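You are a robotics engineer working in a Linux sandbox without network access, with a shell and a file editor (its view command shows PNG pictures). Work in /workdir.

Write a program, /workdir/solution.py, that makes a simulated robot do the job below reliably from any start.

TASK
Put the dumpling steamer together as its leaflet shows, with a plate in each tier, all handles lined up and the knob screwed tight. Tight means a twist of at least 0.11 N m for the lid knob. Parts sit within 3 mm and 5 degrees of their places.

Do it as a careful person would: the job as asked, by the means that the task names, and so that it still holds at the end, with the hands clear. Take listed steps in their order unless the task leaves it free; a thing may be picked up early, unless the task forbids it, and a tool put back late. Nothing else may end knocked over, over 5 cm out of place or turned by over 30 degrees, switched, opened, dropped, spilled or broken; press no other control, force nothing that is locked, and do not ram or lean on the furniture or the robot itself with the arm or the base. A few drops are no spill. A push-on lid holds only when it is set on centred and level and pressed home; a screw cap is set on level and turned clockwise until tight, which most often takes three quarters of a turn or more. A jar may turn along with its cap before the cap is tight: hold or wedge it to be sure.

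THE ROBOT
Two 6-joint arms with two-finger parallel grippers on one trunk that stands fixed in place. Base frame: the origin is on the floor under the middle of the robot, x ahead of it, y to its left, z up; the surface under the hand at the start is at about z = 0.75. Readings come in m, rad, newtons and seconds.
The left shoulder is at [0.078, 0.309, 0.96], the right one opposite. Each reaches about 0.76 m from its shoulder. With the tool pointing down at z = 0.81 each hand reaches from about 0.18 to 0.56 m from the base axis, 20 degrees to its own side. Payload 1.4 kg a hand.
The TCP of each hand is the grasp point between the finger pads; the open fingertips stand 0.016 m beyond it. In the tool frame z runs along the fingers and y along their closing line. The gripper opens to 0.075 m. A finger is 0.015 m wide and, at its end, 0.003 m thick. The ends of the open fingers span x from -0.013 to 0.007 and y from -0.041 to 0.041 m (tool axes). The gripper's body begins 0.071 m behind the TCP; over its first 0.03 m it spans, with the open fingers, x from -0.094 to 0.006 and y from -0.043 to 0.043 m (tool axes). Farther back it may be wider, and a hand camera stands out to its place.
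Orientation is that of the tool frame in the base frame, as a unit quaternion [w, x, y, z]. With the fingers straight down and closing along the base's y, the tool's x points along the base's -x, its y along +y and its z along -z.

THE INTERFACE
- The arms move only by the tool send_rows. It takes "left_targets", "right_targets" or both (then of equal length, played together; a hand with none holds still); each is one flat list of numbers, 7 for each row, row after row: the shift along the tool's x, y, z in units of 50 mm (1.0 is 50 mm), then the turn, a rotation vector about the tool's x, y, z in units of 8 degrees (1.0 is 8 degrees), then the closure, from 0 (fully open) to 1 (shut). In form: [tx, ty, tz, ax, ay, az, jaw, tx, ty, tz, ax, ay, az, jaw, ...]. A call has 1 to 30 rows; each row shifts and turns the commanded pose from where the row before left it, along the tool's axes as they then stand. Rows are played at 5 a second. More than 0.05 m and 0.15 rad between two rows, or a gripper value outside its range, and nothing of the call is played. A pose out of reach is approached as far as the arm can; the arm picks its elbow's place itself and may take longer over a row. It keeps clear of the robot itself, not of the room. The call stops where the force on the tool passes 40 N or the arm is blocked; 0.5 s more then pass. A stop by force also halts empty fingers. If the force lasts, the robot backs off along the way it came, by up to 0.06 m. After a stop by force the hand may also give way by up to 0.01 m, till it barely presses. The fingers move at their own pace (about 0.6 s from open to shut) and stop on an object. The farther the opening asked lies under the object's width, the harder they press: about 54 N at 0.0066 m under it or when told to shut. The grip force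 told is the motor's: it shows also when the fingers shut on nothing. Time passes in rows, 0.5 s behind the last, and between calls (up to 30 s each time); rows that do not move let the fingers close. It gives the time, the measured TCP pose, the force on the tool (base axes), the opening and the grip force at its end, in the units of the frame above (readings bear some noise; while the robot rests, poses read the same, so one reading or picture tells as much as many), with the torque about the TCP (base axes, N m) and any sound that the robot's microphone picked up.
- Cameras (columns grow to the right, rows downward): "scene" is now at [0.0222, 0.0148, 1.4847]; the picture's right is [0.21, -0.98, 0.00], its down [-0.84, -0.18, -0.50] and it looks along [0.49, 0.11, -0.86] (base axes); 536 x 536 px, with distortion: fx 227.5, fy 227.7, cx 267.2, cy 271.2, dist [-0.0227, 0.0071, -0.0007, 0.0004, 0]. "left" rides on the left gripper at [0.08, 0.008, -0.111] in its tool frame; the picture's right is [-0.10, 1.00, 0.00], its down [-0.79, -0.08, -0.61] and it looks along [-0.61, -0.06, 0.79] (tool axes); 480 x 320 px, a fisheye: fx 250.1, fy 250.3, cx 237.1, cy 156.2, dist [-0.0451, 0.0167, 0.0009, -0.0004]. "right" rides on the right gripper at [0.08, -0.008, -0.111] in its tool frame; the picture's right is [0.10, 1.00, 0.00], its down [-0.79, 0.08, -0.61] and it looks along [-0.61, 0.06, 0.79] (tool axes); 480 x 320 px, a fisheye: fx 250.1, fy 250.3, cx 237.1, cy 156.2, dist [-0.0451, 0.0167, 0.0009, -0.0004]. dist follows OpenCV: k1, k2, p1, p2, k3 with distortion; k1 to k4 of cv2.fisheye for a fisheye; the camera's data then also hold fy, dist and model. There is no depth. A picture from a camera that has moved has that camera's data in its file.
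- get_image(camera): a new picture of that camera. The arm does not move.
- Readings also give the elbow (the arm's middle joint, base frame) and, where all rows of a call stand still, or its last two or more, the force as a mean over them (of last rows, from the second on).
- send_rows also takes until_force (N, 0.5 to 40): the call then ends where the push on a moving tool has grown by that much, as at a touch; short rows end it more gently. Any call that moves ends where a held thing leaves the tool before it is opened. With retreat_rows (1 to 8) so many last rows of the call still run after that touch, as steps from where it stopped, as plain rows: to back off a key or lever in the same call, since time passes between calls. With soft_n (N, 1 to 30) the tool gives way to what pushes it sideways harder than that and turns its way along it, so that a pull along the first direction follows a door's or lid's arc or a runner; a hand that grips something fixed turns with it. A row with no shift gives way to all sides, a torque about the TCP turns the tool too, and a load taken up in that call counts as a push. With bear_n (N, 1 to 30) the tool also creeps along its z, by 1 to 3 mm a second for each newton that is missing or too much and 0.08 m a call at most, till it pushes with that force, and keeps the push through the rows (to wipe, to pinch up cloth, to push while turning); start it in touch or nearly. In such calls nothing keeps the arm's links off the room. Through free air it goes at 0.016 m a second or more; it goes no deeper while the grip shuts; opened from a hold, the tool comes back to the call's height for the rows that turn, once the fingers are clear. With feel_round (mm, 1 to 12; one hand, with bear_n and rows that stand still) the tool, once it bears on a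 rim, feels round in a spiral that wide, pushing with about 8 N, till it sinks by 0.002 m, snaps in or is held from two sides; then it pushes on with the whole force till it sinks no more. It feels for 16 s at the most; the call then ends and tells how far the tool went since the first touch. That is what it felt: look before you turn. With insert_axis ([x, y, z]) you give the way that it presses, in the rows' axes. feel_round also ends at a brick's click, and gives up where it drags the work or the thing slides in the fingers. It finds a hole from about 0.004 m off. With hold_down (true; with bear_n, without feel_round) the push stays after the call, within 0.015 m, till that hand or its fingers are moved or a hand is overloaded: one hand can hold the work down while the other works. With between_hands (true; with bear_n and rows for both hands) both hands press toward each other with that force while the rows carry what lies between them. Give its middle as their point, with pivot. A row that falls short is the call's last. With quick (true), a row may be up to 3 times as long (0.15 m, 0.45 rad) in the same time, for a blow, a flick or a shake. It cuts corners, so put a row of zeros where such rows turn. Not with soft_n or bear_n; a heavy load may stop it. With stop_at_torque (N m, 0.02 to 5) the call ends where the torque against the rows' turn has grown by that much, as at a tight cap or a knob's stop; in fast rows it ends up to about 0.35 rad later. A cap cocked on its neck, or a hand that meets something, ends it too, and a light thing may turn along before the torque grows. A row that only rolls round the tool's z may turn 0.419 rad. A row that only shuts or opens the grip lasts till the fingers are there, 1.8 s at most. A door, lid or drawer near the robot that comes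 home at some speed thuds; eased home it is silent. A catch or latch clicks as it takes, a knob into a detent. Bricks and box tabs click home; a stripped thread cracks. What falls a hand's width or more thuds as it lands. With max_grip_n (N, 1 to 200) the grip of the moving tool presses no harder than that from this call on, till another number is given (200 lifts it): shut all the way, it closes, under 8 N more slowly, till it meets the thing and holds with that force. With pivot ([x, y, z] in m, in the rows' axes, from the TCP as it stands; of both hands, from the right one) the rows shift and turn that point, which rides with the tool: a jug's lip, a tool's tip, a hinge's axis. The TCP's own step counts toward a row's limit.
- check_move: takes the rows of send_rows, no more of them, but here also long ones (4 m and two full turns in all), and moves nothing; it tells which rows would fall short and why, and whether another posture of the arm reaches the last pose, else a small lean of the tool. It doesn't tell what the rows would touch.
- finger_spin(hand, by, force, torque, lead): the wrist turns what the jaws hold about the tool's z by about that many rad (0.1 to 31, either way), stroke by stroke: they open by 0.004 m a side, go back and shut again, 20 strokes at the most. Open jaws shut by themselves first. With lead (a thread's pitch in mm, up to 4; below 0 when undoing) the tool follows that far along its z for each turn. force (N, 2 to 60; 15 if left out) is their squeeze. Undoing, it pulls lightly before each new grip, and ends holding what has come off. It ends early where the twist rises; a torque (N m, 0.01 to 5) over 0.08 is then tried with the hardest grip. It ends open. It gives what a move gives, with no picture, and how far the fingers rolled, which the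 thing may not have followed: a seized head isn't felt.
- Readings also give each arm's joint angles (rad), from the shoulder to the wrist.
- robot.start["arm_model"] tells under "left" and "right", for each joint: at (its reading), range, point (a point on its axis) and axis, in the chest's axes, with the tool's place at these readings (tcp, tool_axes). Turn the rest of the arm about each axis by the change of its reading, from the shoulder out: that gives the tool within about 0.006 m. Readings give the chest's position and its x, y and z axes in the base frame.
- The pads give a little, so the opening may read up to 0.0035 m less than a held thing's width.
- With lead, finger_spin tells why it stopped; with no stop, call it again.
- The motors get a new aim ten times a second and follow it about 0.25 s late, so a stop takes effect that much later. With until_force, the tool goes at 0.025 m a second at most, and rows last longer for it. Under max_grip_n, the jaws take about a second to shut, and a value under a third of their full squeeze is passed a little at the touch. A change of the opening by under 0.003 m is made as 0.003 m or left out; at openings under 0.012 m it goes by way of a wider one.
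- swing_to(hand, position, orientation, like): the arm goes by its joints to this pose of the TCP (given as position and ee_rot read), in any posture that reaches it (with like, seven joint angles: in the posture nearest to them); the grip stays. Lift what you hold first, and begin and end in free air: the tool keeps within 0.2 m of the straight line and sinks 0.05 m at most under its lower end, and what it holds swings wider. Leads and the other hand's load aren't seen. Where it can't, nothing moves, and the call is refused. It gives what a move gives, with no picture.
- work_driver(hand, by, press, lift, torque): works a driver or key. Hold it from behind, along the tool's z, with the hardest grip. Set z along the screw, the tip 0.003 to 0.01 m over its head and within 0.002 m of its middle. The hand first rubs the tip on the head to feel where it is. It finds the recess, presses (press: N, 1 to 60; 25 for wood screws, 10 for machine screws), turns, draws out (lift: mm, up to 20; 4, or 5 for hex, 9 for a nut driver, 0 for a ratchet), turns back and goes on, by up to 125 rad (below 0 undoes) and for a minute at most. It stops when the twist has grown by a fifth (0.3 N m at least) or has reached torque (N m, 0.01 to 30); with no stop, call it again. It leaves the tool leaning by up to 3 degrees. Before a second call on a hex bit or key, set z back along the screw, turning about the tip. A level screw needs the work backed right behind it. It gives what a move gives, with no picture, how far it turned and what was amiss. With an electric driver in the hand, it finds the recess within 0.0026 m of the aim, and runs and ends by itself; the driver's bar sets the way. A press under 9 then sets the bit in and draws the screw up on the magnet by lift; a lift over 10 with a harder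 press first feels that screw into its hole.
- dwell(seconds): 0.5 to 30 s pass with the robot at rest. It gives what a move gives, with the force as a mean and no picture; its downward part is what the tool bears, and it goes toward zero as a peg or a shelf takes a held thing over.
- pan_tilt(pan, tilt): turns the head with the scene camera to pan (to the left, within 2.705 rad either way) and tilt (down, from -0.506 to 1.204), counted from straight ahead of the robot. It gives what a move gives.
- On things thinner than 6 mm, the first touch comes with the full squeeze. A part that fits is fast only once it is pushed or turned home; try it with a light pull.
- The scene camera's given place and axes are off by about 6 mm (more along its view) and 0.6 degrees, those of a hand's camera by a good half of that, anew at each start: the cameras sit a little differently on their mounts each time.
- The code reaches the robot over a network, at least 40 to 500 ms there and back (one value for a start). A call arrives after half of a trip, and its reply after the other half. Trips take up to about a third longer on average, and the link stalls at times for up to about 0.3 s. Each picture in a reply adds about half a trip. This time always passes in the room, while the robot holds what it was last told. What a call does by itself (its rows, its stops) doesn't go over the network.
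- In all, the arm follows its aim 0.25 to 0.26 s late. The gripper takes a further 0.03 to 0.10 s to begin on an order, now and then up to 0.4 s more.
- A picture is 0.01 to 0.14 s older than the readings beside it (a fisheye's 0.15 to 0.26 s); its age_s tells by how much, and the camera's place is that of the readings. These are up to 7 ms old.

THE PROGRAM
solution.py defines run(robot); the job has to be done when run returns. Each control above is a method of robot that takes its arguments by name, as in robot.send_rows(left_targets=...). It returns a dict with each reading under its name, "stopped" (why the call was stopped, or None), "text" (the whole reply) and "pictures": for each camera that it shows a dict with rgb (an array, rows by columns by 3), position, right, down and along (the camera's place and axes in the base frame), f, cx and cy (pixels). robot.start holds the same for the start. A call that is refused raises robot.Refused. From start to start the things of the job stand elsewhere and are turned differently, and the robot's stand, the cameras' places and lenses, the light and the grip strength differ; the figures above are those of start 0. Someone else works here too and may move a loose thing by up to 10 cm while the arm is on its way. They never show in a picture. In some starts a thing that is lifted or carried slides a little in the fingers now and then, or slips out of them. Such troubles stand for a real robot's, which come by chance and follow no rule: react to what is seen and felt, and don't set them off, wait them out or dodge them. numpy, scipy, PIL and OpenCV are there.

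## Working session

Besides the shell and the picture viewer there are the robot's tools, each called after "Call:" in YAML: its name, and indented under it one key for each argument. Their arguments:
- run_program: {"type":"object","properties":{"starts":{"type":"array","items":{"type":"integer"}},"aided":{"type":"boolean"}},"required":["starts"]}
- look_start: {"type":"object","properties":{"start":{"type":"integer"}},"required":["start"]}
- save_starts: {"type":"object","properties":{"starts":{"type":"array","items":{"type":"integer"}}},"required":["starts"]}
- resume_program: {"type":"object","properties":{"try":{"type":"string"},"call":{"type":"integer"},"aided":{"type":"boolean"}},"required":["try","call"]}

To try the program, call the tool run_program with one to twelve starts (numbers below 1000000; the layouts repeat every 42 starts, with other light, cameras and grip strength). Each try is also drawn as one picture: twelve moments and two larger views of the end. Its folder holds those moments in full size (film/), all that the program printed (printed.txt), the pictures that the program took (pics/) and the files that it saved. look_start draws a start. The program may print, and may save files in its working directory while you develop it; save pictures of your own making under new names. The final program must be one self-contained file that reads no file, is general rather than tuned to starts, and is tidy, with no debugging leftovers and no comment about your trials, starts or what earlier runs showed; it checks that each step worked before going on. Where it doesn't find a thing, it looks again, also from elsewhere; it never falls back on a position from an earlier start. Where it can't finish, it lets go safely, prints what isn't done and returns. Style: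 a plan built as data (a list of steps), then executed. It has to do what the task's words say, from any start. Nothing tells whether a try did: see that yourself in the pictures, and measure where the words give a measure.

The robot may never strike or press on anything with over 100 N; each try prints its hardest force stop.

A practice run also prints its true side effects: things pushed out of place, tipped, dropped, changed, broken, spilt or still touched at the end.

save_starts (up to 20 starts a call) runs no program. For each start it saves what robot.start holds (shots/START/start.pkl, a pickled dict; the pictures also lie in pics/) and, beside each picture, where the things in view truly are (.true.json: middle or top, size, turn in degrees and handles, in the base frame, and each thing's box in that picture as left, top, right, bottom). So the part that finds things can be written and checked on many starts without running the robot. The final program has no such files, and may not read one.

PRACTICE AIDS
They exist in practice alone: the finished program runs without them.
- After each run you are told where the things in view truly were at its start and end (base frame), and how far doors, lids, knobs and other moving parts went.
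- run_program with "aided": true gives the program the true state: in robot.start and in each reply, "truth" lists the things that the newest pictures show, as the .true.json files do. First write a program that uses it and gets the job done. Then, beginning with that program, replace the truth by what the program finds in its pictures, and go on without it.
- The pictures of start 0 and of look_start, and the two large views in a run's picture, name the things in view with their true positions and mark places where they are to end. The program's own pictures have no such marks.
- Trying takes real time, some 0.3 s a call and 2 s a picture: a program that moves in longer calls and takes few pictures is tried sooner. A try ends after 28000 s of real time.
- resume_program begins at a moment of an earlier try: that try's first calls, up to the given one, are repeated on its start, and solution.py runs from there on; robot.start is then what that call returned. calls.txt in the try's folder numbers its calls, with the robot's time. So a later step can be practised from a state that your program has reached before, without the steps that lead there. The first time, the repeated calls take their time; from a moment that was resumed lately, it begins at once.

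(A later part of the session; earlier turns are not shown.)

```bash
cd /workdir && cat src/c_vision.py src/d_scene.py
```

```text
# ---------------------------------------------------------------- pictures

class View:
    """One picture and its camera; T is the camera's frame and is corrected by fitting."""

    def __init__(self, picture):
        u, _, v = np.linalg.svd(np.array([picture[k] for k in ('right', 'down', 'along')], float).T)
        self.T = frame(picture['position'], u @ v)
        self.f = np.array([picture['f'], picture['fy']])
        self.c = np.array([picture['cx'], picture['cy']])
        self.k = picture['dist']
        self.fisheye = picture['model'] == 'fisheye'
        self.rgb = picture['rgb']
        self.grey = cv2.GaussianBlur(self.rgb.astype(np.float32).mean(2), (0, 0), .6)
        self.bright = cv2.GaussianBlur(self.grey, (0, 0), 2) + .25 * np.median(self.grey)
        self.slope = np.dstack([cv2.Scharr(self.grey, -1, 1, 0), cv2.Scharr(self.grey, -1, 0, 1)]) / 32
        self.noise = np.percentile(np.abs(self.slope), 40) * 1.6
        self.open = np.zeros(self.grey.shape, np.uint8)
        self.open[3:-3, 3:-3] = 1
        if self.fisheye:
            rows, columns = np.indices(self.grey.shape)
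            self.open[np.hypot(columns - self.c[0], rows - self.c[1]) > 252] = 0
        self.pivot = np.zeros(3)
        self.sigma = np.array([6 * MM] * 3 + [.6 * DEG] * 3)

    def lens(self, X):
        """Pixels of points given in the camera's frame."""
        k = self.k
        if self.fisheye:
            r = np.hypot(X[..., 0], X[..., 1]) + 1e-12
            t = np.arctan2(r, X[..., 2])
            t2 = t * t
            return X[..., :2] * (t * (1 + t2 * (k[0] + t2 * (k[1] + t2 * (k[2] + t2 * k[3])))) / r)[..., None] * self.f + self.c
        depth = np.maximum(X[..., 2], .01)
        x, y = X[..., 0] / depth, X[..., 1] / depth
        r2 = x * x + y * y
        g = 1 + r2 * (k[0] + r2 * (k[1] + r2 * k[4]))
        return np.stack([x * g + 2 * k[2] * x * y + k[3] * (r2 + 2 * x * x),
                         y * g + k[2] * (r2 + 2 * y * y) + 2 * k[3] * x * y], -1) * self.f + self.c

    def project(self, points):
        return self.lens((points - self.T[:3, 3]) @ self.T[:3, :3])

    def shows(self, pixels):
        return sample(self.open, pixels, cv2.INTER_NEAREST) > 0

    def blank(self, points, margin):
        """Leaves out the part of the picture that a convex body covers."""
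        border = Outline(points, self.T[:3, 3])
        pixels = self.project(np.vstack([border.loop, border.samples(60)[0]]))
        hull = cv2.convexHull(np.clip(pixels, -2000, 2000).round().astype(np.int32))
        cv2.fillConvexPoly(self.open, hull, 0)
        cv2.polylines(self.open, [hull], True, 0, 2 * margin)

    def blank_all(self, T, bodies, margin):
        for points in bodies:
            self.blank(apply(T, points), margin)
        self.__dict__.pop('edge_maps', None)

    @cached_property
    def edge_maps(self):
        """Softened edge strength for 16 directions of the normal; first of steel edges, then of black ones."""
        maps = []
        for black in (False, True):
            for k in range(16 if black else 8):
                c, s, _ = heading(k * np.pi / 8)
                across = self.slope @ np.float32([c, s])
                edge = self.strength(across if black else np.abs(across), self.slope @ np.float32([-s, c]), self.bright, black)
                edge = cv2.dilate(np.float32(edge * self.open), np.ones((3, 3)))
                maps.append((cv2.GaussianBlur(edge, (0, 0), 1.5) - .7 * cv2.blur(edge, (25, 25))) * self.open)
        return np.array(maps[:8] + maps)

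    def strength(self, across, along, bright, black):
        contrast = (across - .7 * np.abs(along) - self.noise) / (bright + 1)
        return np.clip(np.where(black, (contrast - .02) / .07, contrast / .03), 0, 1)


def sample(image, pixels, how=cv2.INTER_LINEAR):
    """The image's values at pixels of any array shape."""
    flat = np.asarray(pixels, np.float32).reshape(-1, 2)
    n = len(flat)
    grid = np.zeros((n // 1024 + 1, 1024, 2), np.float32)
    grid.reshape(-1, 2)[:n] = flat
    values = cv2.remap(image, grid, None, how).reshape(-1, *image.shape[2:])[:n]
    return values.reshape(pixels.shape[:-1] + image.shape[2:])


class Outline:
    """The silhouette of a convex body, seen from a point."""

    def __init__(self, points, eye):
        self.eye, self.middle = eye, points.mean(0)
        w = unit(self.middle - eye)
        u = unit(np.cross(w, [.6, .64, .48]))
        self.axes = np.array([u, np.cross(w, u), w])
        flat = self.flatten(points)
        order = cv2.convexHull((flat * 1e3).astype(np.float32), returnPoints=False)[:, 0]
        self.loop, self.flat = points[np.r_[order, order[0]]], flat[np.r_[order, order[0]]]

    def flatten(self, points):
        X = (points - self.eye) @ self.axes.T
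        return X[:, :2] / np.maximum(X[:, 2:], 1e-3)

    def covers(self, points, margin):
        sides = unit(np.diff(self.flat, axis=0))
        normals = np.stack([sides[:, 1], -sides[:, 0]], -1)
        return (self.flatten(points) @ normals.T - (self.flat[:-1] * normals).sum(1)).max(1) < margin

    def hides(self, points, margin):
        return self.covers(points, margin) & ((points - self.middle) @ self.axes[2] > 0)

    def samples(self, n):
        """Evenly spaced points and the steps between them, such that the outside lies on the left."""
        way = np.r_[0, np.cumsum(np.linalg.norm(np.diff(self.flat, axis=0), axis=1))]
        at = (np.arange(n)[:, None] + [0, -.2, .2]) % n * way[-1] / n
        X = np.stack([np.interp(at, way, self.loop[:, i]) for i in range(3)], -1)
        return X[:, 0], (X[:, 2] - X[:, 1]) * 2.5


class Sight:
    """One part as seen from one point, in the part's own frame."""

    def __init__(self, part, eye):
        self.part, self.into = part, inverse(part.T)
        self.eye = apply(self.into, eye)
        self.blacks = [Outline(b, self.eye) for b in part.shape.blacks]
        self.steels = [Outline(b, self.eye) for b in part.shape.steels]

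    def hides(self, points, margin, but=None):
        eye, rays = self.eye, points - self.eye
        end = 1 - 3 * MM / np.linalg.norm(rays, axis=1)
        hidden = np.zeros(len(points), bool)
        a, b = (rays[:, :2] ** 2).sum(1) + 1e-12, rays[:, :2] @ eye[:2]
        for r, low, high in np.array(self.part.shape.walls) * MM:
            square = b * b - a * (eye[:2] @ eye[:2] - r * r)
            for sign in (-1, 1):
                t = (sign * np.sqrt(np.abs(square)) - b) / a
                z = eye[2] + t * rays[:, 2]
                hidden |= (square > 0) & (t > 0) & (t < end) & (z > low) & (z < high)
        for inner, outer, z in np.array(self.part.shape.discs) * MM:
            t = (z - eye[2]) / (rays[:, 2] + 1e-12)
            r = np.linalg.norm(eye[:2] + t[:, None] * rays[:, :2], axis=1)
            hidden |= (t > 0) & (t < end) & (r > inner) & (r < outer)
        for body in self.blacks:
            if body is not but:
                hidden |= body.hides(points, margin) if but is None else body.covers(points, margin)
        for body in self.steels:
            hidden |= body.hides(points, 0) if but is None else body.covers(points, margin)
        return hidden

    def edges(self, margin):
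        """Rows of point (3), step to the next point (3), weight, black or not and group; in the room's frame."""
        shape, out = self.part.shape, []

        def add(points, steps, weight, body=None):
            rows = np.c_[points, steps, np.tile([weight, body is not None, len(out)], (len(points), 1))]
            out.append(rows[~self.hides(points, margin, body)])

        for r, z, bead, weight in shape.rings:
            points = ring(r, z) * MM
            steps, rays = np.cross(UP, points) * 2 * np.pi / len(points), points - self.eye
            aside = unit(np.cross(steps, rays)) * np.maximum(bead * MM, .6 * margin * np.linalg.norm(rays, axis=1))[:, None]
            for side in ((1, -1) if bead else (0,)):
                add(points + side * aside, steps, weight)
        for body in self.blacks:
            add(*body.samples(32), 1.5, body)
        for chain in shape.lines:
            for start, step in zip(chain, np.diff(chain, axis=0)):
                n = int(np.linalg.norm(step) / (3 * MM)) + 1
                add(start + (np.arange(n)[:, None] + .5) * step / n, np.tile(step / n, (n, 1)), 1.5, chain)
        for r, low, high in np.array(shape.walls[:1]) * MM:
            away = np.linalg.norm(self.eye[:2])
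            if away > 1.1 * r and high - low > 20 * MM:
                heights = np.arange(low + 3 * MM, high - 2 * MM, 5 * MM)
                for sign in (-1, 1):
                    side = heading(np.arctan2(self.eye[1], self.eye[0]) + sign * np.arccos(shape.radius / away))
                    add(side * shape.radius + heights[:, None] * UP, np.tile(UP * 5 * MM, (len(heights), 1)), .7)
        rows = np.vstack(out)
        rows[:, :3], rows[:, 3:6] = apply(self.part.T, rows[:, :3]), rows[:, 3:6] @ self.part.T[:3, :3].T
        return rows


class Edges:
    """The edges of one part that a view should show."""

    def __init__(self, view, sight, others, masked=True):
        margin = 1.5 / view.f[0]
        rows = sight.edges(margin)
        for other in others:
            if other is not sight and len(rows):
                rows = rows[~other.hides(apply(other.into, rows[:, :3]), margin)]
        pixels = view.project(rows[:, :3])
        if masked:
            keep = view.shows(pixels)
            rows, pixels = rows[keep], pixels[keep]
        steps = (view.project(rows[:, :3] + rows[:, 3:6] * .1) - pixels) * 10
        self.view, self.points, self.pixels, self.along = view, rows[:, :3], pixels, unit(steps)
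        self.normal = np.stack([self.along[:, 1], -self.along[:, 0]], -1)
        self.length = np.linalg.norm(steps, axis=1)
        self.weight = rows[:, 6] * np.minimum(self.length / 4, 1)
        self.black, self.group = rows[:, 7] > 0, rows[:, 8]

    def match(self, spread):
        """For each point: how far the picture's edge lies along its normal, and how sure that is (0 to 1)."""
        view = self.view
        offsets = np.arange(-2.5 * spread - .5, 2.5 * spread + .6, .5)
        line = self.pixels[:, None] + self.normal[:, None] * offsets[:, None]
        reach = self.along[:, None] * np.minimum(self.length * .35, 2.5)[:, None, None]
        slope = sum(sample(view.slope, line + s * reach) for s in (-1, 0, 1)) / 3
        across = (slope * self.normal[:, None]).sum(-1)
        across = np.where(self.black[:, None], across, np.abs(across))
        strength = view.strength(across, (slope * self.along[:, None]).sum(-1), sample(view.bright, line), self.black[:, None])
        before, here, after = across[:, :-2], across[:, 1:-1], across[:, 2:]
        peak = (here > before) & (here >= after) & view.shows(line[:, 1:-1])
        where = offsets[1:-1] + peak * .25 * (before - after) / np.minimum(before - 2 * here + after, -1e-6)
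        belief = peak * strength[:, 1:-1] * np.exp(-.5 * (where / spread) ** 2)
        pull = belief ** 2
        return (pull * where).sum(1) / (pull.sum(1) + 1e-9), belief.max(1, initial=0)

    def sensitivity(self):
        """Pixels along the normal for each metre that a point moves."""
        moved = self.view.project(self.points[:, None] + np.eye(3) * 1e-5)
        return ((moved - self.pixels[:, None]) * self.normal[:, None]).sum(-1) * 1e5


def hidden(points, eye, parts):
    """Which points these parts hide from an eye."""
    sights = [Sight(part, eye) for part in parts]
    return np.any([sight.hides(apply(sight.into, points), 0) for sight in sights] + [np.zeros(len(points))], 0)


def edges_of(view, parts, around=(), masked=True):
    sights = [Sight(part, view.T[:3, 3]) for part in [*parts, *around]]
    return [Edges(view, sight, sights, masked) for sight in sights[:len(parts)]]


def refine(views, groups, spreads, around=(), priors=None):
    """Corrects cameras and parts together, so that the models' edges meet those in the pictures.

    groups: (parts, sigma) for each set of parts that moves as one; sigma tells how far it may lie from
    where it is believed: three shifts and three turns in the room's axes. priors: the believed frames,
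    if they are not the present ones. Returns the covariance of all corrections."""
    parts = [part for members, _ in groups for part in members]
    owner = [len(views) + g for g, (members, _) in enumerate(groups) for _ in members]
    bodies = [[view] for view in views] + [members for members, _ in groups]
    pivots = [view.pivot for view in views] + [np.zeros(3)] * len(groups)
    priors = priors or [members[0].T for members in bodies]
    firmness = 1 / np.concatenate([view.sigma for view in views] + [sigma for _, sigma in groups]) ** 2
    for spread in spreads:
        centres = [apply(members[0].T, pivot) for members, pivot in zip(bodies, pivots)]
        strayed = np.concatenate([np.r_[centre - apply(prior, pivot), rotvec(members[0].T[:3, :3] @ prior[:3, :3].T)]
                                  for members, centre, prior, pivot in zip(bodies, centres, priors, pivots)])
        H, g = np.diag(firmness), -firmness * strayed
        for v, view in enumerate(views):
            for edges, b in zip(edges_of(view, parts, around), owner):
                offset, belief = edges.match(spread)
                G = edges.sensitivity()
                J = np.zeros((len(G), len(g)))
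                for body, sign in ((v, -1), (b, 1)):
                    J[:, 6 * body:6 * body + 6] = sign * np.c_[G, np.cross(edges.points - centres[body], G)]
                weight = edges.weight * belief / (spread * spread + 1)
                H += J.T @ (J * weight[:, None])
                g += J.T @ (offset * weight)
        for members, centre, step in zip(bodies, centres, np.linalg.solve(H, g).reshape(-1, 6)):
            for member in members:
                member.T = shifted(turned(member.T, step[3:], centre), step[:3])
    return np.linalg.inv(H)


def support(view, parts, around=(), spread=.8):
    """For each part: the weight of its edges that the picture confirms and that it should show; steel, black."""
    out = []
    for edges in edges_of(view, parts, around):
        found = edges.match(spread)[1] * edges.weight
        out.append([[found[which].sum(), edges.weight[which].sum()] for which in (~edges.black, edges.black)])
    return np.array(out)


def search(view, parts, around, reach, count):
    """The best few frames of the camera for these parts, among all that are turned by up to `reach`."""
    found = edges_of(view, parts, around, masked=False)
    points, normal, black, weight = (np.concatenate([getattr(e, name) for e in found])
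                                     for name in ('points', 'normal', 'black', 'weight'))
    layer = np.round(np.arctan2(normal[:, 1], normal[:, 0]) * 8 / np.pi).astype(int) % 16 + 16 * black
    eye, gaze = view.T[:3, 3], unit(points.mean(0) - view.T[:3, 3])
    side = unit(np.cross(gaze, view.T[:3, 1]))
    steps = np.arange(-reach, reach + 1e-9, 3 / view.f[0])
    turns = rot((steps[:, None, None] * side + steps[:, None] * np.cross(gaze, side)).reshape(-1, 3)) @ view.T[:3, :3]
    nearer = np.array([-8, 0, 8]) * MM
    scores = []
    for shift in nearer:
        pixels = view.lens((points - eye - gaze * shift) @ turns).round().astype(int)
        columns, rows = np.clip(pixels, 0, np.array(view.grey.shape[::-1]) - 1).transpose(2, 0, 1)
        scores.append(view.edge_maps[layer, rows, columns] @ weight)
    best, depth = np.max(scores, 0), np.argmax(scores, 0)
    grid = np.float32(best.reshape(len(steps), -1))
    peaks = np.flatnonzero(grid >= cv2.dilate(grid, np.ones((3, 3))))
    return [frame(eye + gaze * nearer[depth[i]], turns[i]) for i in peaks[np.argsort(-best[peaks])][:count]]


def quality(found):
    """From the sums of `support`: the share of a part's edges that were seen; black edges must not be missing."""
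    (steel, steel_due), (black, black_due) = found
    return (steel + black - .5 * (black_due - black)) / (steel_due + black_due + 8)


def locate(view, parts, sigma, around=(), reach=9 * DEG, leans=()):
    """Finds parts that stand as one in a view and corrects them and the camera. Returns the fit's quality.

    It starts from what is believed, from the best turns of the camera within reach, and from these leans of the parts."""
    bodies = [view, *parts]
    before = [body.T for body in bodies]

    def fit(frames, spreads=(4, 3, 2, 1.5, 1.2, 1)):
        for body, T in zip(bodies, frames):
            body.T = T
        refine([view], [(parts, sigma)], spreads, around, before[:2])
        return quality(support(view, parts, around).sum(0)), [body.T for body in bodies]

    starts = [view.T] + (search(view, parts, around, reach, 4) if reach else [])
    fits = sorted((fit([start] + before[1:]) for start in starts), key=lambda found: -found[0])
    for (_, (camera, *frames)), lean in itertools.product(fits[:2], leans):
        middle = Part(parts[0].kind, frames[0]).middle
        fits.append(fit([camera] + [turned(T, lean, middle) for T in frames]))
    return fit(max(fits, key=lambda found: found[0])[1], (1.5, 1, 1))[0]


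# ---------------------------------------------------------------- finding the parts in a whole picture

TABLE = .75
BOARD = 8 * MM
CELL = 2.5 * MM
GRID = np.stack(np.meshgrid(np.arange(.05, .86, CELL), np.arange(-.56, .86, CELL), indexing='ij'), -1)
FIXED = np.full(6, 1e-6)


def spread_of(shift, lift, tilt, yaw):
    """How far a part may lie from where it is believed: mm sideways, mm up or down, degrees, degrees."""
    return np.array([shift * MM, shift * MM, lift * MM, tilt * DEG, tilt * DEG, yaw * DEG]) + 1e-6


def from_above(view, image, z):
    """The image as a map of the level plane at height z."""
    return sample(image, view.project(np.dstack([GRID, np.full(GRID.shape[:2], z)])))


def darkness(view):
    """How much darker small spots are than their surroundings, from 0 to 1."""
    size = 2 * int(.034 * view.f[0] / (view.T[2, 3] - TABLE)) + 1
    ground = cv2.morphologyEx(view.grey, cv2.MORPH_CLOSE, cv2.getStructuringElement(cv2.MORPH_ELLIPSE, (size, size)))
    return np.clip(((ground - view.grey) / (ground + 5) - .2) / .3, 0, 1) * view.open


def colourless(view):
    """A map of where the view shows nothing coloured: the kit, its boards and the table are all grey."""
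    colour = np.log(from_above(view, cv2.GaussianBlur(np.float32(view.rgb), (0, 0), 2), TABLE) + 10)
    colour -= colour.mean(2, keepdims=True)
    shown = from_above(view, view.open, TABLE) > 0
    return np.linalg.norm(colour - np.median(colour[shown], 0), axis=2) < .16


def proposals(view, kind, z, count):
    """Frames at which a part of this kind may stand with its underside at height z, the likeliest first."""
    shape = SHAPES[kind]

    def at(image, offset):
        return np.roll(image, -np.round(offset[:2] / CELL).astype(int), (0, 1))

    dark = from_above(view, darkness(view), z + (shape.handle_z or .7 * shape.height))
    yaw = np.zeros(dark.shape)
    if kind == 'knob':
        shade = np.log(from_above(view, view.grey, z + .7 * shape.height) + 5)
        inside = np.max([at(shade, d) for d in np.vstack([ring(.009, 0, 8), ring(.004, 0, 4)])], 0)
        score = np.percentile([at(shade, d) for d in ring(.026, 0, 16)], 25, 0) - inside
        score = score * (cv2.blur(dark, (5, 5)) > .3)
    else:
        radius, height = np.array(shape.rings[0][:2]) * MM
        slope = np.dstack(np.gradient(np.log(from_above(view, view.grey, z + height) + 20)))
        slope *= from_above(view, view.open, z + height)[..., None]
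        score = 0
        for d in ring(1, 0, 36):
            edge = np.clip((np.abs(slope @ d[:2]) - .7 * np.abs(slope @ [-d[1], d[0]])) / .04, 0, 1)
            edge = cv2.GaussianBlur(edge, (0, 0), 1.3) - .6 * cv2.blur(edge, (15, 15))
            score = score + at(edge, d * radius) / 24
        dark = cv2.GaussianBlur(dark, (0, 0), 1.7)
        if shape.handle_z:
            yaws = np.arange(0, 2 * np.pi, 4 * DEG)
            pairs = np.array([.65 * at(dark, heading(a) * .086) + .35 * at(dark, heading(a) * -.086) for a in yaws])
            dark, yaw = pairs.max(0) - .7 * pairs.mean(0), yaws[pairs.argmax(0)]
        score = score + .7 * dark
    score = np.float32(score * colourless(view))
    peaks = np.argwhere((score >= cv2.dilate(score, np.ones((15, 15)))) & (score > .1)
                        & (GRID[..., 0] > .13) & (GRID[..., 0] < .78))
    peaks = peaks[np.argsort(-score[tuple(peaks.T)])][:count]
    return [level([*GRID[i, j], z], yaw[i, j]) for i, j in peaks]


def settle(view, parts, sigma, around=()):
    """Fits parts that stand as one to a view whose camera stays as it is. Returns the fit's quality."""
    loose, view.sigma = view.sigma, FIXED
    refine([view], [(parts, sigma)], (3, 2, 1.5, 1, 1), around)
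    view.sigma = loose
    return quality(support(view, parts, around).sum(0))


def candidates(view, kind, around=(), z=TABLE + BOARD / 2):
    """(quality, part) for the places where this kind of part may lie, level or leaning; the best first."""
    found = []
    for T in proposals(view, kind, z, 9):
        fits = []
        for lean in [np.zeros(3), *ring(6 * DEG, 0, 4)][:1 if kind == 'pot' else 5]:
            part = Part(kind, turned(T, lean, Part(kind, T).middle))
            fits.append((settle(view, [part], spread_of(8, 3, 2.5, 8), around) - .03 * lean.any(), part))
            if fits[0][0] < .2:
                break
        found.append(max(fits, key=lambda fit: fit[0]))
    return sorted(found, key=lambda fit: -fit[0])


def fresh(view, kind, known):
    """The candidates on the table that lie beside the known parts."""
    return [fit for fit in candidates(view, kind, known) if all(apart(fit[1].T, part.T) > .11 for part in known if part.kind != 'knob')]


def best_turn(view, part, around):
    """The part's frame, turned about its axis till its handles meet those in the picture."""
    def score(angle):
        found, due = support(view, [Part(part.kind, part.T @ level((0, 0, 0), angle))], around, 1.5)[0, 1]
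        return found / (due + 10) - abs(angle) / 4

    return part.T @ level((0, 0, 0), max(np.arange(-30, 31, 1.5) * DEG, key=score))


def best_set(options, wanted, gap=.11):
    """One candidate for each wanted kind, none overlapping another, with the highest quality in all."""
    least = .38
    choices = []
    for kind in sorted(set(wanted)):
        good = [fit for fit in options[kind] if fit[0] > least][:wanted.count(kind) + 3]
        choices.append([c for n in range(wanted.count(kind) + 1) for c in itertools.combinations(good, n)])
    sets = [()]
    for choice in choices:
        sets = [have + more for have in sets for more in choice
                if all(a is b or apart(a[1].T, b[1].T) > gap for a in have + more for b in more)]
    return [part for _, part in max(sets, key=lambda fits: sum(q - least for q, _ in fits))]


def knob_places(view, around):
    """Black spots of the knob's size that belong to none of the parts around, the likeliest first."""
    taken = [apply(part.T, body.mean(0)) for part in around for body in part.shape.blacks]
    taken = view.project(np.array(taken).reshape(-1, 3))
    knobs = [Part('knob', T) for T in proposals(view, 'knob', TABLE + BOARD / 2, 30) if T[0, 3] < .72 and -.46 < T[1, 3] < .72]
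    least = .02 * view.f[0] / (view.T[2, 3] - TABLE)
    return [knob for knob in knobs if np.all(np.linalg.norm(taken - view.project(knob.middle), axis=1) > least)]


def knob_poses(view, knob, around):
    """(quality, frame) of the knob's best fit for each way that it may rest; the view's camera stays as it is."""
    camera, fits = view.T, []
    for lean, yaw in [(0, 0), (ON_HEAD, 0)] + [(ON_SIDE, yaw) for yaw in np.arange(0, 360, 24) * DEG]:
        guess = Part('knob', resting('knob', [*knob.middle[:2], TABLE + BOARD / 2], yaw, [0, lean, 0]))
        fits.append((locate(view, [guess], spread_of(10, 3, .5, 8), around, 10 * DEG), guess.T))
        view.T = camera
    return fits
```

```bash
cd /workdir && cat src/e_arm.py src/f_hand.py src/g_plan.py
```

```text
# ---------------------------------------------------------------- reach and room of an arm

SIGN = {'left': 1, 'right': -1}
JOINT_LOW = np.array([-2.58, -1.535, .035, -1.535, .035, -2.059])
JOINT_HIGH = np.array([3.02, 2.059, 3.054, 1.535, 3.106, 2.059])
SHOULDER = np.array([.06, .3, .96])
UPPER_ARM, FOREARM, CRANK = .264, np.hypot(.245, .06), np.arctan2(.06, .245)
ARM_RADIUS = .045
DOWN = np.diag([-1., 1., -1.])
WALL_Y = -.48
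TRUNK = np.array([.165, .44, .865])    # the arms keep out of what lies behind, within and below this corner


def tool(p, yaw, tilt):
    """A tool frame whose fingers point down, leaning by `tilt` toward the heading `yaw`, and close level."""
    return frame(p, rot(UP * yaw) @ rot([0, -tilt, 0]) @ DOWN)


def joints(side, T):
    """The six joint angles for tool frames; out of reach, the elbow's angle falls below its range."""
    sign, R = SIGN[side], T[..., :3, :3]
    wrist = T[..., :3, 3] + R @ WRIST - SHOULDER * [1, sign, 1]
    swing = np.arctan2(wrist[..., 1], wrist[..., 0])
    out = np.stack([np.cos(swing), np.sin(swing), 0 * swing], -1)
    axes = np.stack([out, np.cross(UP, out), 0 * out + UP], -2) @ R @ DOWN
    pitch = np.arctan2(axes[..., 0, 2], axes[..., 2, 2])
    ahead = np.hypot(wrist[..., 0], wrist[..., 1]) - .02 + .074 * np.sin(pitch)
    above = wrist[..., 2] + .074 * np.cos(pitch)
    stretch = (ahead ** 2 + above ** 2 - UPPER_ARM ** 2 - FOREARM ** 2) / (2 * UPPER_ARM * FOREARM)
    bend = np.arccos(np.clip(stretch, -1, 1))
    shoulder = np.arctan2(ahead, above) - np.arctan2(FOREARM * np.sin(bend), UPPER_ARM + FOREARM * np.cos(bend))
    elbow = bend + CRANK + 2 * np.minimum(1 - stretch, 0)
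    return np.stack([-sign * swing, shoulder, elbow, pitch - shoulder - elbow + np.pi,
                     np.pi / 2 - sign * np.arcsin(np.clip(axes[..., 1, 2], -1, 1)),
                     sign * np.arctan2(axes[..., 1, 0], axes[..., 1, 1])], -1)


def tool_at(side, q):
    """The tool frame for six joint angles."""
    sign = SIGN[side]
    T = level(SHOULDER * [1, sign, 1], -sign * q[0])
    for offset, turn in (((.02, 0, 0), (0, q[1], 0)), (UP * UPPER_ARM, (0, q[2] - CRANK, 0)),
                         (UP * FOREARM, (0, q[3] + CRANK - np.pi, 0)), (UP * -.074, (sign * (q[4] - np.pi / 2), 0, 0))):
        T = T @ frame(offset, rot(turn))
    return T @ frame(R=rot(UP * sign * q[5]) @ DOWN) @ frame(-WRIST)


def joint_room(side, T):
    """For tool frames: the least room (rad) that any joint has left; a nearly straight elbow counts double."""
    q = joints(side, T)
    return np.minimum(np.minimum(q - JOINT_LOW, JOINT_HIGH - q).min(-1), (q[..., 2] - CRANK - .3) / 2)


def along_arm(side, T, upper, fore):
    """For tool frames: the points that lie these shares along the upper arm and along the forearm."""
    swing, shoulder, elbow = np.moveaxis(joints(side, T)[..., None, :3], -1, 0)
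    ahead = .02 + upper * UPPER_ARM * np.sin(shoulder) + fore * FOREARM * np.sin(shoulder + elbow - CRANK)
    above = upper * UPPER_ARM * np.cos(shoulder) + fore * FOREARM * np.cos(shoulder + elbow - CRANK)
    return (np.stack([ahead * np.cos(swing), -ahead * np.sin(swing), above], -1) + SHOULDER) * [1, SIGN[side], 1]


def forearm(side, T):
    """For tool frames: the middles of balls that cover the forearm and the motor that stands out ahead of the wrist."""
    points, wrist = along_arm(side, T, 1, np.linspace(0, 1, 5)), apply(T, WRIST[None])
    link = points[..., -1:, :] - wrist
    across = np.cross(UP, (points[..., -1:, :] - SHOULDER * [1, SIGN[side], 1]))
    ahead = unit(np.cross(across, link))
    return np.concatenate([points, wrist + .065 * ahead, wrist + .045 * ahead + .6 * link], -2)


def from_body(side, frames, points):
    """How far points, a set for each tool frame, stay from the robot's trunk, column, shoulder and upper arm."""
    box = np.moveaxis(points * [1, SIGN[side], 1] - TRUNK, -1, 0)
    shoulder, elbow = np.split(along_arm(side, frames, np.array([0, 1]), 0), 2, 1)
    share = np.clip(((points - shoulder) * (elbow - shoulder)).sum(-1, keepdims=True) / UPPER_ARM ** 2, 0, 1)
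    return np.min([np.linalg.norm(np.maximum(box, 0), axis=0) + np.minimum(box.max(0), 0),
                   np.linalg.norm(points[..., :2], axis=-1) - .02,
                   np.linalg.norm(points - SHOULDER * [1, SIGN[side], 1] + UP * .02, axis=-1) - .07,
                   np.linalg.norm(points - shoulder - share * (elbow - shoulder), axis=-1) - ARM_RADIUS], 0)


@lru_cache
def hand_balls(opening_mm):
    """The hand as balls in the tool's frame: x, y, z, radius."""
    sections = np.array(FINGER)[::-1]
    balls = [(x, 0 + y, -86, 20) for x in (-78, -44, -10) for y in (-28, 28)]
    balls += [(-44, 0, -125, 38), (-44, 0, -166, 42), (80, 0, -111, 24), (92, 0, -127, 20), (40, 0, -115, 14)]
    for z in (16.5, 12, 7, 2, -4, -10, -17, -24, -35, -47, -59, -71):
        x0, x1, thick = (np.interp(z, sections[:, 0], sections[:, i]) for i in (1, 2, 3))
        balls += [(x, side * (opening_mm / 2 + y), z, 0)
                  for side in (1, -1) for x in np.linspace(x0, x1, 3) for y in (0, thick)]
    return np.array(balls) * MM


def clearance(side, frames, opening, parts, load=None, floor=TABLE + BOARD, balls=None):
    """For each tool frame: how far hand, forearm and load stay from the parts, the room, the robot and given balls."""
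    own = hand_balls(round(opening / MM))
    if load is not None:
        own = np.vstack([own, np.c_[load, np.zeros(len(load))]])
    points = np.concatenate([apply(frames, own[:, :3]), forearm(side, frames)], 1)
    radii = np.r_[own[:, 3], [ARM_RADIUS] * (points.shape[1] - len(own))]
    room = np.minimum(points[..., 2] - floor, points[..., 1] - WALL_Y) - radii
    room[:, :len(own)] = np.minimum(room[:, :len(own)], from_body(side, frames, points[:, :len(own)]) - own[:, 3])
    for part in parts:
        near = np.linalg.norm(points - part.p - UP * .03, axis=-1) - radii < .14
        if near.any():
            distance = part.shape.distance(apply(inverse(part.T), points[near])) - np.broadcast_to(radii, near.shape)[near]
            room[near] = np.minimum(room[near], distance)
    if balls is not None:
        room = np.minimum(room, (np.linalg.norm(points[:, :, None] - balls[:, :3], axis=-1) - balls[:, 3]).min(-1) - radii)
    return room.min(1)


def sweep(way, step=.012, turn=5 * DEG):
    """Frames close together along a way of frames."""
    out = [way[0][None]]
    for A, B in zip(way, way[1:]):
        n = int(np.max(np.divide(gap(A, B), (step, turn)))) + 1
        out.append(between(A, B, np.arange(1, n + 1) / n))
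    return np.concatenate(out)


def route(side, start, goal, room_at, wanted=.02):
    """The shortest of many tried ways from start to goal that is in reach and keeps clear, or None."""
    ends = np.array([start, goal])
    reach, (room_start, room_goal) = min(.04, joint_room(side, ends).min() - .02), room_at(ends)
    random = np.random.default_rng(0)
    tries = [(np.array([0, 0, up]), np.array([0, 0, up + rise]), 0, 1)
             for rise in [(start - goal)[2, 3]] for up in max(0, -rise) + np.arange(0, .16, .02)]
    for size in np.linspace(.02, .2, 250):
        a, b = random.normal(0, size / 2, (2, 3)) + UP * size / 2
        tries.append((a, b, *np.sort(random.choice([0, 0, .3, .7, 1, 1], 2))))
    ways = []
    for a, b, *shares in tries:
        vias = between(start, goal, shares)
        vias[:, :3, 3] = start[:3, 3] + a, goal[:3, 3] + b
        way = np.array([start, *vias, goal])
        ways.append((np.linalg.norm(np.diff(way[:, :3, 3], axis=0), axis=1).sum() + vias[:, 2, 3].max(), way))
    for way in [ends] + [way for _, way in sorted(ways, key=lambda way: way[0])]:
        if joint_room(side, way).min() < reach:
            continue
        frames = sweep(way)
        if joint_room(side, frames).min() < reach:
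            continue
        from_start, from_goal = (np.linalg.norm(frames[:, :3, 3] - T[:3, 3], axis=1) for T in ends)
        least = np.minimum(wanted, np.minimum(room_start + from_start / 4, room_goal + from_goal / 4) - 2 * MM)
        if all((room_at(frames[k::4]) >= least[k::4]).all() for k in range(min(4, len(frames)))):
            return list(way[1:])
    return None


# ---------------------------------------------------------------- a hand and its camera

MOUNT = {'right': frame([.0804, -.0079, -.1106], rot([-.53357, -.48381, 1.41545]))}
MOUNT['left'] = np.diag([1., -1, 1, 1]) @ MOUNT['right'] @ np.diag([-1., 1, 1, 1])
FOUND = {'pot': .25, 'tier': .25, 'plate': .25, 'lid': .25, 'knob': .25}
SURE = {'pot': .4, 'tier': .45, 'plate': .45, 'lid': .45, 'knob': .45}
FRICTION = np.array([2.5, 6, 4.5, 4, 3.5, 3]) * 1e-3    # how far each joint stays behind its order (rad)
SLOW = dict(step=4 * MM, turn=1.5 * DEG)


class Trouble(Exception):
    """Something did not work out; the step may be tried again."""


class Hand:
    """An arm with its gripper and camera. Its true tool frame T is the reading, corrected by the nearest looks."""

    def __init__(self, robot, side, readings):
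        self.robot, self.side, self.readings = robot, side, readings
        self.mount, self.errors = MOUNT[side], []
        self.aim, self.lag, self.opening = self.read, np.zeros(6), OPEN
        self.load = self.grip = None

    def reading(self, name):
        return self.readings[f'{self.side}_{name}']

    @property
    def read(self):
        return frame(self.reading('position'), Rotation.from_quat(np.roll(self.reading('ee_rot'), -1)).as_matrix())

    @property
    def T(self):
        return self.true(self.read)

    @property
    def width(self):
        return self.reading('gripper_width')

    @property
    def balls(self):
        own, arm = hand_balls(round(self.width / MM)), forearm(self.side, self.T)
        return np.vstack([np.c_[apply(self.T, own[:, :3]), own[:, 3]], np.c_[arm, [ARM_RADIUS] * len(arm)]])

    def swing(self, read):
        return rot(UP * -SIGN[self.side] * joints(self.side, read)[0])

    def error_at(self, read):
        """The shift and the turn from a reading to the true tool frame."""
        if not self.errors:
            return np.zeros((2, 3))
        weights = [(span(read, T) + 1e-4) ** -4 for T, _ in self.errors]
        return np.average([error for _, error in self.errors], 0, weights) @ self.swing(read).T

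    def true(self, read):
        shift, turn = self.error_at(read)
        return frame(read[:3, 3] + shift, rot(turn) @ read[:3, :3])

    def as_read(self, T):
        read = T
        for _ in range(3):
            shift, turn = self.error_at(read)
            read = frame(T[:3, 3] - shift, rot(-turn) @ T[:3, :3])
        return read

    def carry_load(self):
        if self.load:
            self.load.T = self.T @ inverse(self.grip)

    def play(self, steps, **options):
        """Sends steps (frames, each relative to the one before) as rows."""
        rows = [[*D[:3, 3] / .05, *rotvec(D[:3, :3]) / (8 * DEG), 1 - self.opening / OPEN] for D in steps]
        for k in range(0, len(rows), 30):
            self.readings.update(self.robot.send_rows(**{self.side + '_targets': np.ravel(rows[k:k + 30]).tolist()}, **options))
            if self.load and self.width < WIDTH[self.load.kind] / 3:
                self.load = None
            self.carry_load()
            if 'leant on' in self.readings['text'] and not self.readings['stopped']:
                raise Trouble(f'the {self.side} arm touches something')
            if self.readings['stopped']:
                self.aim, self.lag = self.read, np.zeros(6)
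                raise Trouble(f'the {self.side} hand {self.readings["stopped"]}')

    def move(self, way, step=.035, turn=6 * DEG, onward=False, **options):
        """Takes the tool through these frames. With `onward` it goes on from its last aim, as it must when in touch."""
        frames = sweep([self.aim if onward else self.read, *map(self.as_read, way)], step, turn)
        angles, orders = joints(self.side, frames), []
        for T, q, change in zip(frames, angles, np.diff(angles, axis=0, prepend=angles[:1])):
            self.lag = np.clip(self.lag + 4 * change, -FRICTION, FRICTION)
            orders.append(T @ inverse(tool_at(self.side, q)) @ tool_at(self.side, q + self.lag))
        self.aim = frames[-1]
        self.play([inverse(A) @ B for A, B in zip(orders, orders[1:])] + [np.eye(4)], **options)

    def reach(self, goal, within, tries=4):
        """Brings the tool to a frame nearby, in free air, making up for what the soft joints leave out."""
        for _ in range(tries):
            distance, angle = gap(self.T, goal)
            if miss(self.T, goal) < within and angle < 1.5 * DEG:
                break
            short = .3 * (self.T - goal)[:3, 3] * (distance < 5 * MM)
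            self.move([shifted(goal, short)], step=.012, turn=4 * DEG)

    def set_jaws(self, opening, force=200):
        self.opening = opening
        self.play([np.eye(4)], max_grip_n=force)

    def take(self, part, force):
        self.set_jaws(0, force)
        if self.width < WIDTH[part.kind] / 3:
            raise Trouble(f'the {self.side} hand has missed the {part.kind}')
        self.load, self.grip = part, inverse(part.T) @ self.T

    def let_go(self, opening):
        self.load = self.grip = None
        self.set_jaws(opening)

    def picture(self):
        return View(self.robot.get_image(camera=self.side)['pictures'][self.side])

    def calibrate(self):
        """Finds how the camera sits on the hand, from the open fingers in its picture."""
        view, fingers = self.picture(), [Part('fingers', np.eye(4))]
        view.T, view.sigma = self.mount, spread_of(4, 4, .4, .4)
        refine([view], [(fingers, FIXED)], (10, 8, 6, 4, 3, 2, 1.5, 1, 1))
        self.mount = view.T
        return quality(support(view, fingers)[0]) > .3

    def view(self):
        """A new picture with the hand and its load left out. It also finds how the load now sits in the fingers."""
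        view = self.picture()
        view.T = self.T @ self.mount
        view.blank_all(self.T, (*finger_pieces(self.width), BODY, RACK), 2)
        if self.load:
            self.find_load(view)
            view.blank_all(self.load.T, self.load.shape.pieces, 2)
        view.pivot, view.sigma = inverse(self.mount)[:3, 3], spread_of(7, 5, 2, 2)
        return view

    def find_load(self, view):
        camera = view.T
        view.sigma = spread_of(.1, .1, 1, 1)
        for reach, leans in ((0, ()), (7 * DEG, ring(10 * DEG, 0, 6))):
            self.carry_load()
            score = locate(view, [self.load], spread_of(2, 2, 3, 3), (), reach, leans)
            grip, view.T = inverse(self.load.T) @ view.T @ inverse(self.mount), camera
            if score > SURE[self.load.kind]:
                break
        if score < FOUND[self.load.kind]:
            raise Trouble(f'the {self.load.kind} is not in the {self.side} hand')
        self.grip = grip
        self.carry_load()

    def trust(self, view):
        """Takes a fitted view's camera as the truth about where the hand is."""
        read, true = self.read, view.T @ inverse(self.mount)
        error = np.array([(true - read)[:3, 3], rotvec(true[:3, :3] @ read[:3, :3].T)]) @ self.swing(read)
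        self.errors = [known for known in self.errors if span(known[0], read) > .08] + [(read, error)]
        self.carry_load()


# ---------------------------------------------------------------- choosing grips

SEAT = {'tier': 10 * MM, 'lid': 10 * MM, 'plate': 39 * MM, 'knob': 8 * MM}    # how deep each part sinks into its place
LEAN = {'tier': 6 * DEG, 'lid': 6 * DEG, 'plate': 9 * DEG, 'knob': 0}         # how it leans while it is brought in
DIP = {'tier': 5 * MM, 'lid': 5 * MM, 'plate': 8 * MM}                        # how deep its low edge goes in first
WIDTH = {'tier': 3 * MM, 'lid': 5 * MM, 'plate': 14.5 * MM, 'knob': 31 * MM}  # between the fingers
OPENING = {'tier': 22 * MM, 'lid': 26 * MM, 'plate': 40 * MM, 'knob': 54 * MM}
SQUEEZE = {'tier': 200, 'lid': 200, 'plate': 200, 'knob': 25}
TIP_HEIGHT = {'tier': 31 * MM, 'lid': 34 * MM, 'plate': 8 * MM, 'knob': 11.5 * MM}
FINGERTIPS = np.array([(-4, 0, 16.5), (6, 0, 16.5)]) * MM


def middle_grip(kind, yaw, tilt):
    """A tool frame in the part's frame, with the pads at its axis."""
    T = tool((0, 0, 0), yaw, tilt)
    pad = apply(T, np.array([-1.5, 0, 9]) * MM)
    return frame((-pad[0], -pad[1], TIP_HEIGHT[kind] - apply(T, FINGERTIPS)[:, 2].min()), T[:3, :3])


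@lru_cache
def grips(kind):
    """Tool frames in the part's frame, and a cost for each. A tier is held by its wall, the others by their middle."""
    frames, costs = [], []
    for yaw, tilt in itertools.product(np.arange(0, 360, 10) * DEG, np.arange(0, 46, 5) * DEG):
        for side in (1, -1) if kind == 'tier' else (0,):
            frames.append(shifted(middle_grip(kind, yaw, tilt), side * 70.5 * MM * heading(yaw + np.pi / 2)))
            costs.append(((tilt - 15 * DEG) / (25 * DEG)) ** 2)
    return np.array(frames), np.array(costs)


def tipping_grips(lean, by):
    """Tool frames in the frame of a knob that leans this far, from which the wrist can tip it back by an angle."""
    pad = np.array([-1.5, 0, 9]) * MM
    held = UP * (3.5 if lean == ON_HEAD else 18) * MM
    tools = [tool((0, 0, 0), yaw, tilt) for steep in np.array([40, 45, 50]) * DEG for yaw, tilt in ((0, steep - by), (np.pi, steep))]
    frames = [frame(held, rot([0, -lean, 0])) @ T @ frame(-pad) for T in tools]
    return np.array(frames), np.array([.2, .2, 0, 0, .2, .2])


def right_side(part):
    """The heading from a part's axis to the handle that lies on the robot's right."""
    return wrap(yaw_of(part.T) + np.pi / 2, np.pi) - np.pi / 2


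def handle_grip(part, back=0.):
    """The tool frame that takes a part's right handle by its ends, or that lies `back` behind that."""
    out = right_side(part)
    T = tool((0, 0, 0), out + np.pi, 70 * DEG)
    tips = part.p + heading(out) * 80 * MM + UP * (part.shape.handle_z - 7 * MM)
    return shifted(T, tips - apply(T, FINGERTIPS[1] + UP * back))


def back_off(T, height):
    """A tool frame raised by `height`, and drawn back half as far as its fingers lean."""
    return shifted(T, height * (UP - .5 * T[..., :3, 2] * [1, 1, 0]))


def strain(side, frames):
    """A cost for tool frames that grows toward the end of the arm's reach."""
    room = joint_room(side, frames)
    return np.where(room < .07, np.inf, (np.maximum(.35 - room, 0) / .18) ** 2)


def low_side(kind, grip):
    """The level direction, in the part's frame, of the edge that enters first: at the fingers or toward the wrist."""
    return unit((grip[..., :3, 3] if kind == 'tier' else grip[..., :3, 0] - grip[..., :3, 2]) * [1, 1, 0])


def leaning(kind, grip, share=1.):
    """The part's frame, tipped about its entering edge, in its level frame."""
    low = low_side(kind, grip)
    R = rot(np.cross(UP, low) * LEAN[kind] * share)
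    T = np.tile(np.eye(4), R.shape[:-2] + (1, 1))
    T[..., :3, :3], T[..., :3, 3] = R, .068 * (low - (R @ low[..., None])[..., 0])
    return T


@dataclass
class Transfer:
    side: str
    part: Part
    grip: np.ndarray
    goal: np.ndarray
    final: bool
    cost: float


def pick_frames(T, grip):
    at = T @ grip
    return np.stack([at, back_off(at, .012), back_off(at, .025), back_off(at, .055), shifted(at, UP * .03)], -3)


def place_frames(kind, T, grip, final):
    at = T @ grip
    entry = shifted(T @ leaning(kind, grip) @ grip, UP * (SEAT[kind] + .015)) if final else shifted(at, UP * .03)
    return np.stack([at, back_off(at, .012), back_off(at, .025), back_off(at, .05), entry], -3)


def has_room(side, kind, T, frames, others, margin):
    """Whether the open hand fits at these frames, beside the part at T and the others."""
    part = Part(kind, T)
    floor = min(TABLE + BOARD, part.bottom) + min(4 * MM - margin, 0)
    return (clearance(side, frames, OPENING[kind], others, floor=floor).min() > margin
            and clearance(side, frames, OPENING[kind], [part], floor=0).min() > (5 * MM if kind == 'tier' else 0))


def transfer(part, goals, final, others, failed=(), choice=None):
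    """The easiest way to carry a part to one of these frames with one grip, in a list that is empty if there is none.

    Grips like those that have failed cost more."""
    frames, costs = choice or grips(part.kind)
    goals, found = np.array(goals), []
    for side in SIGN:
        cost = costs + strain(side, pick_frames(part.T, frames)).max(-1)
        for T in failed:
            cost = cost + [1.5 * (span(T, part.T @ grip) < .05) for grip in frames]
        index = np.flatnonzero(np.isfinite(cost))
        if len(index):
            at_goal = place_frames(part.kind, goals[:, None], frames[index], final)
            total = cost[index] + strain(side, at_goal).max(-1)
            total += .1 * np.linalg.norm(at_goal[..., 0, :3, 1] - (part.T @ frames[index])[:, :3, 1], axis=-1)
            found += [(total[g, i], side, index[i], g) for g, i in np.argwhere(np.isfinite(total))]
    fits = {}
    for cost, side, i, g in sorted(found)[:1500]:
        if (side, i) not in fits:
            fits[side, i] = has_room(side, part.kind, part.T, pick_frames(part.T, frames[i]), others, 5 * MM)
        at_goal = place_frames(part.kind, goals[g], frames[i], final)[:4]
        if fits[side, i] and has_room(side, part.kind, goals[g], at_goal, others, (5 if final else 15) * MM):
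            return [Transfer(side, part, frames[i], goals[g], final, cost)]
    return []
```

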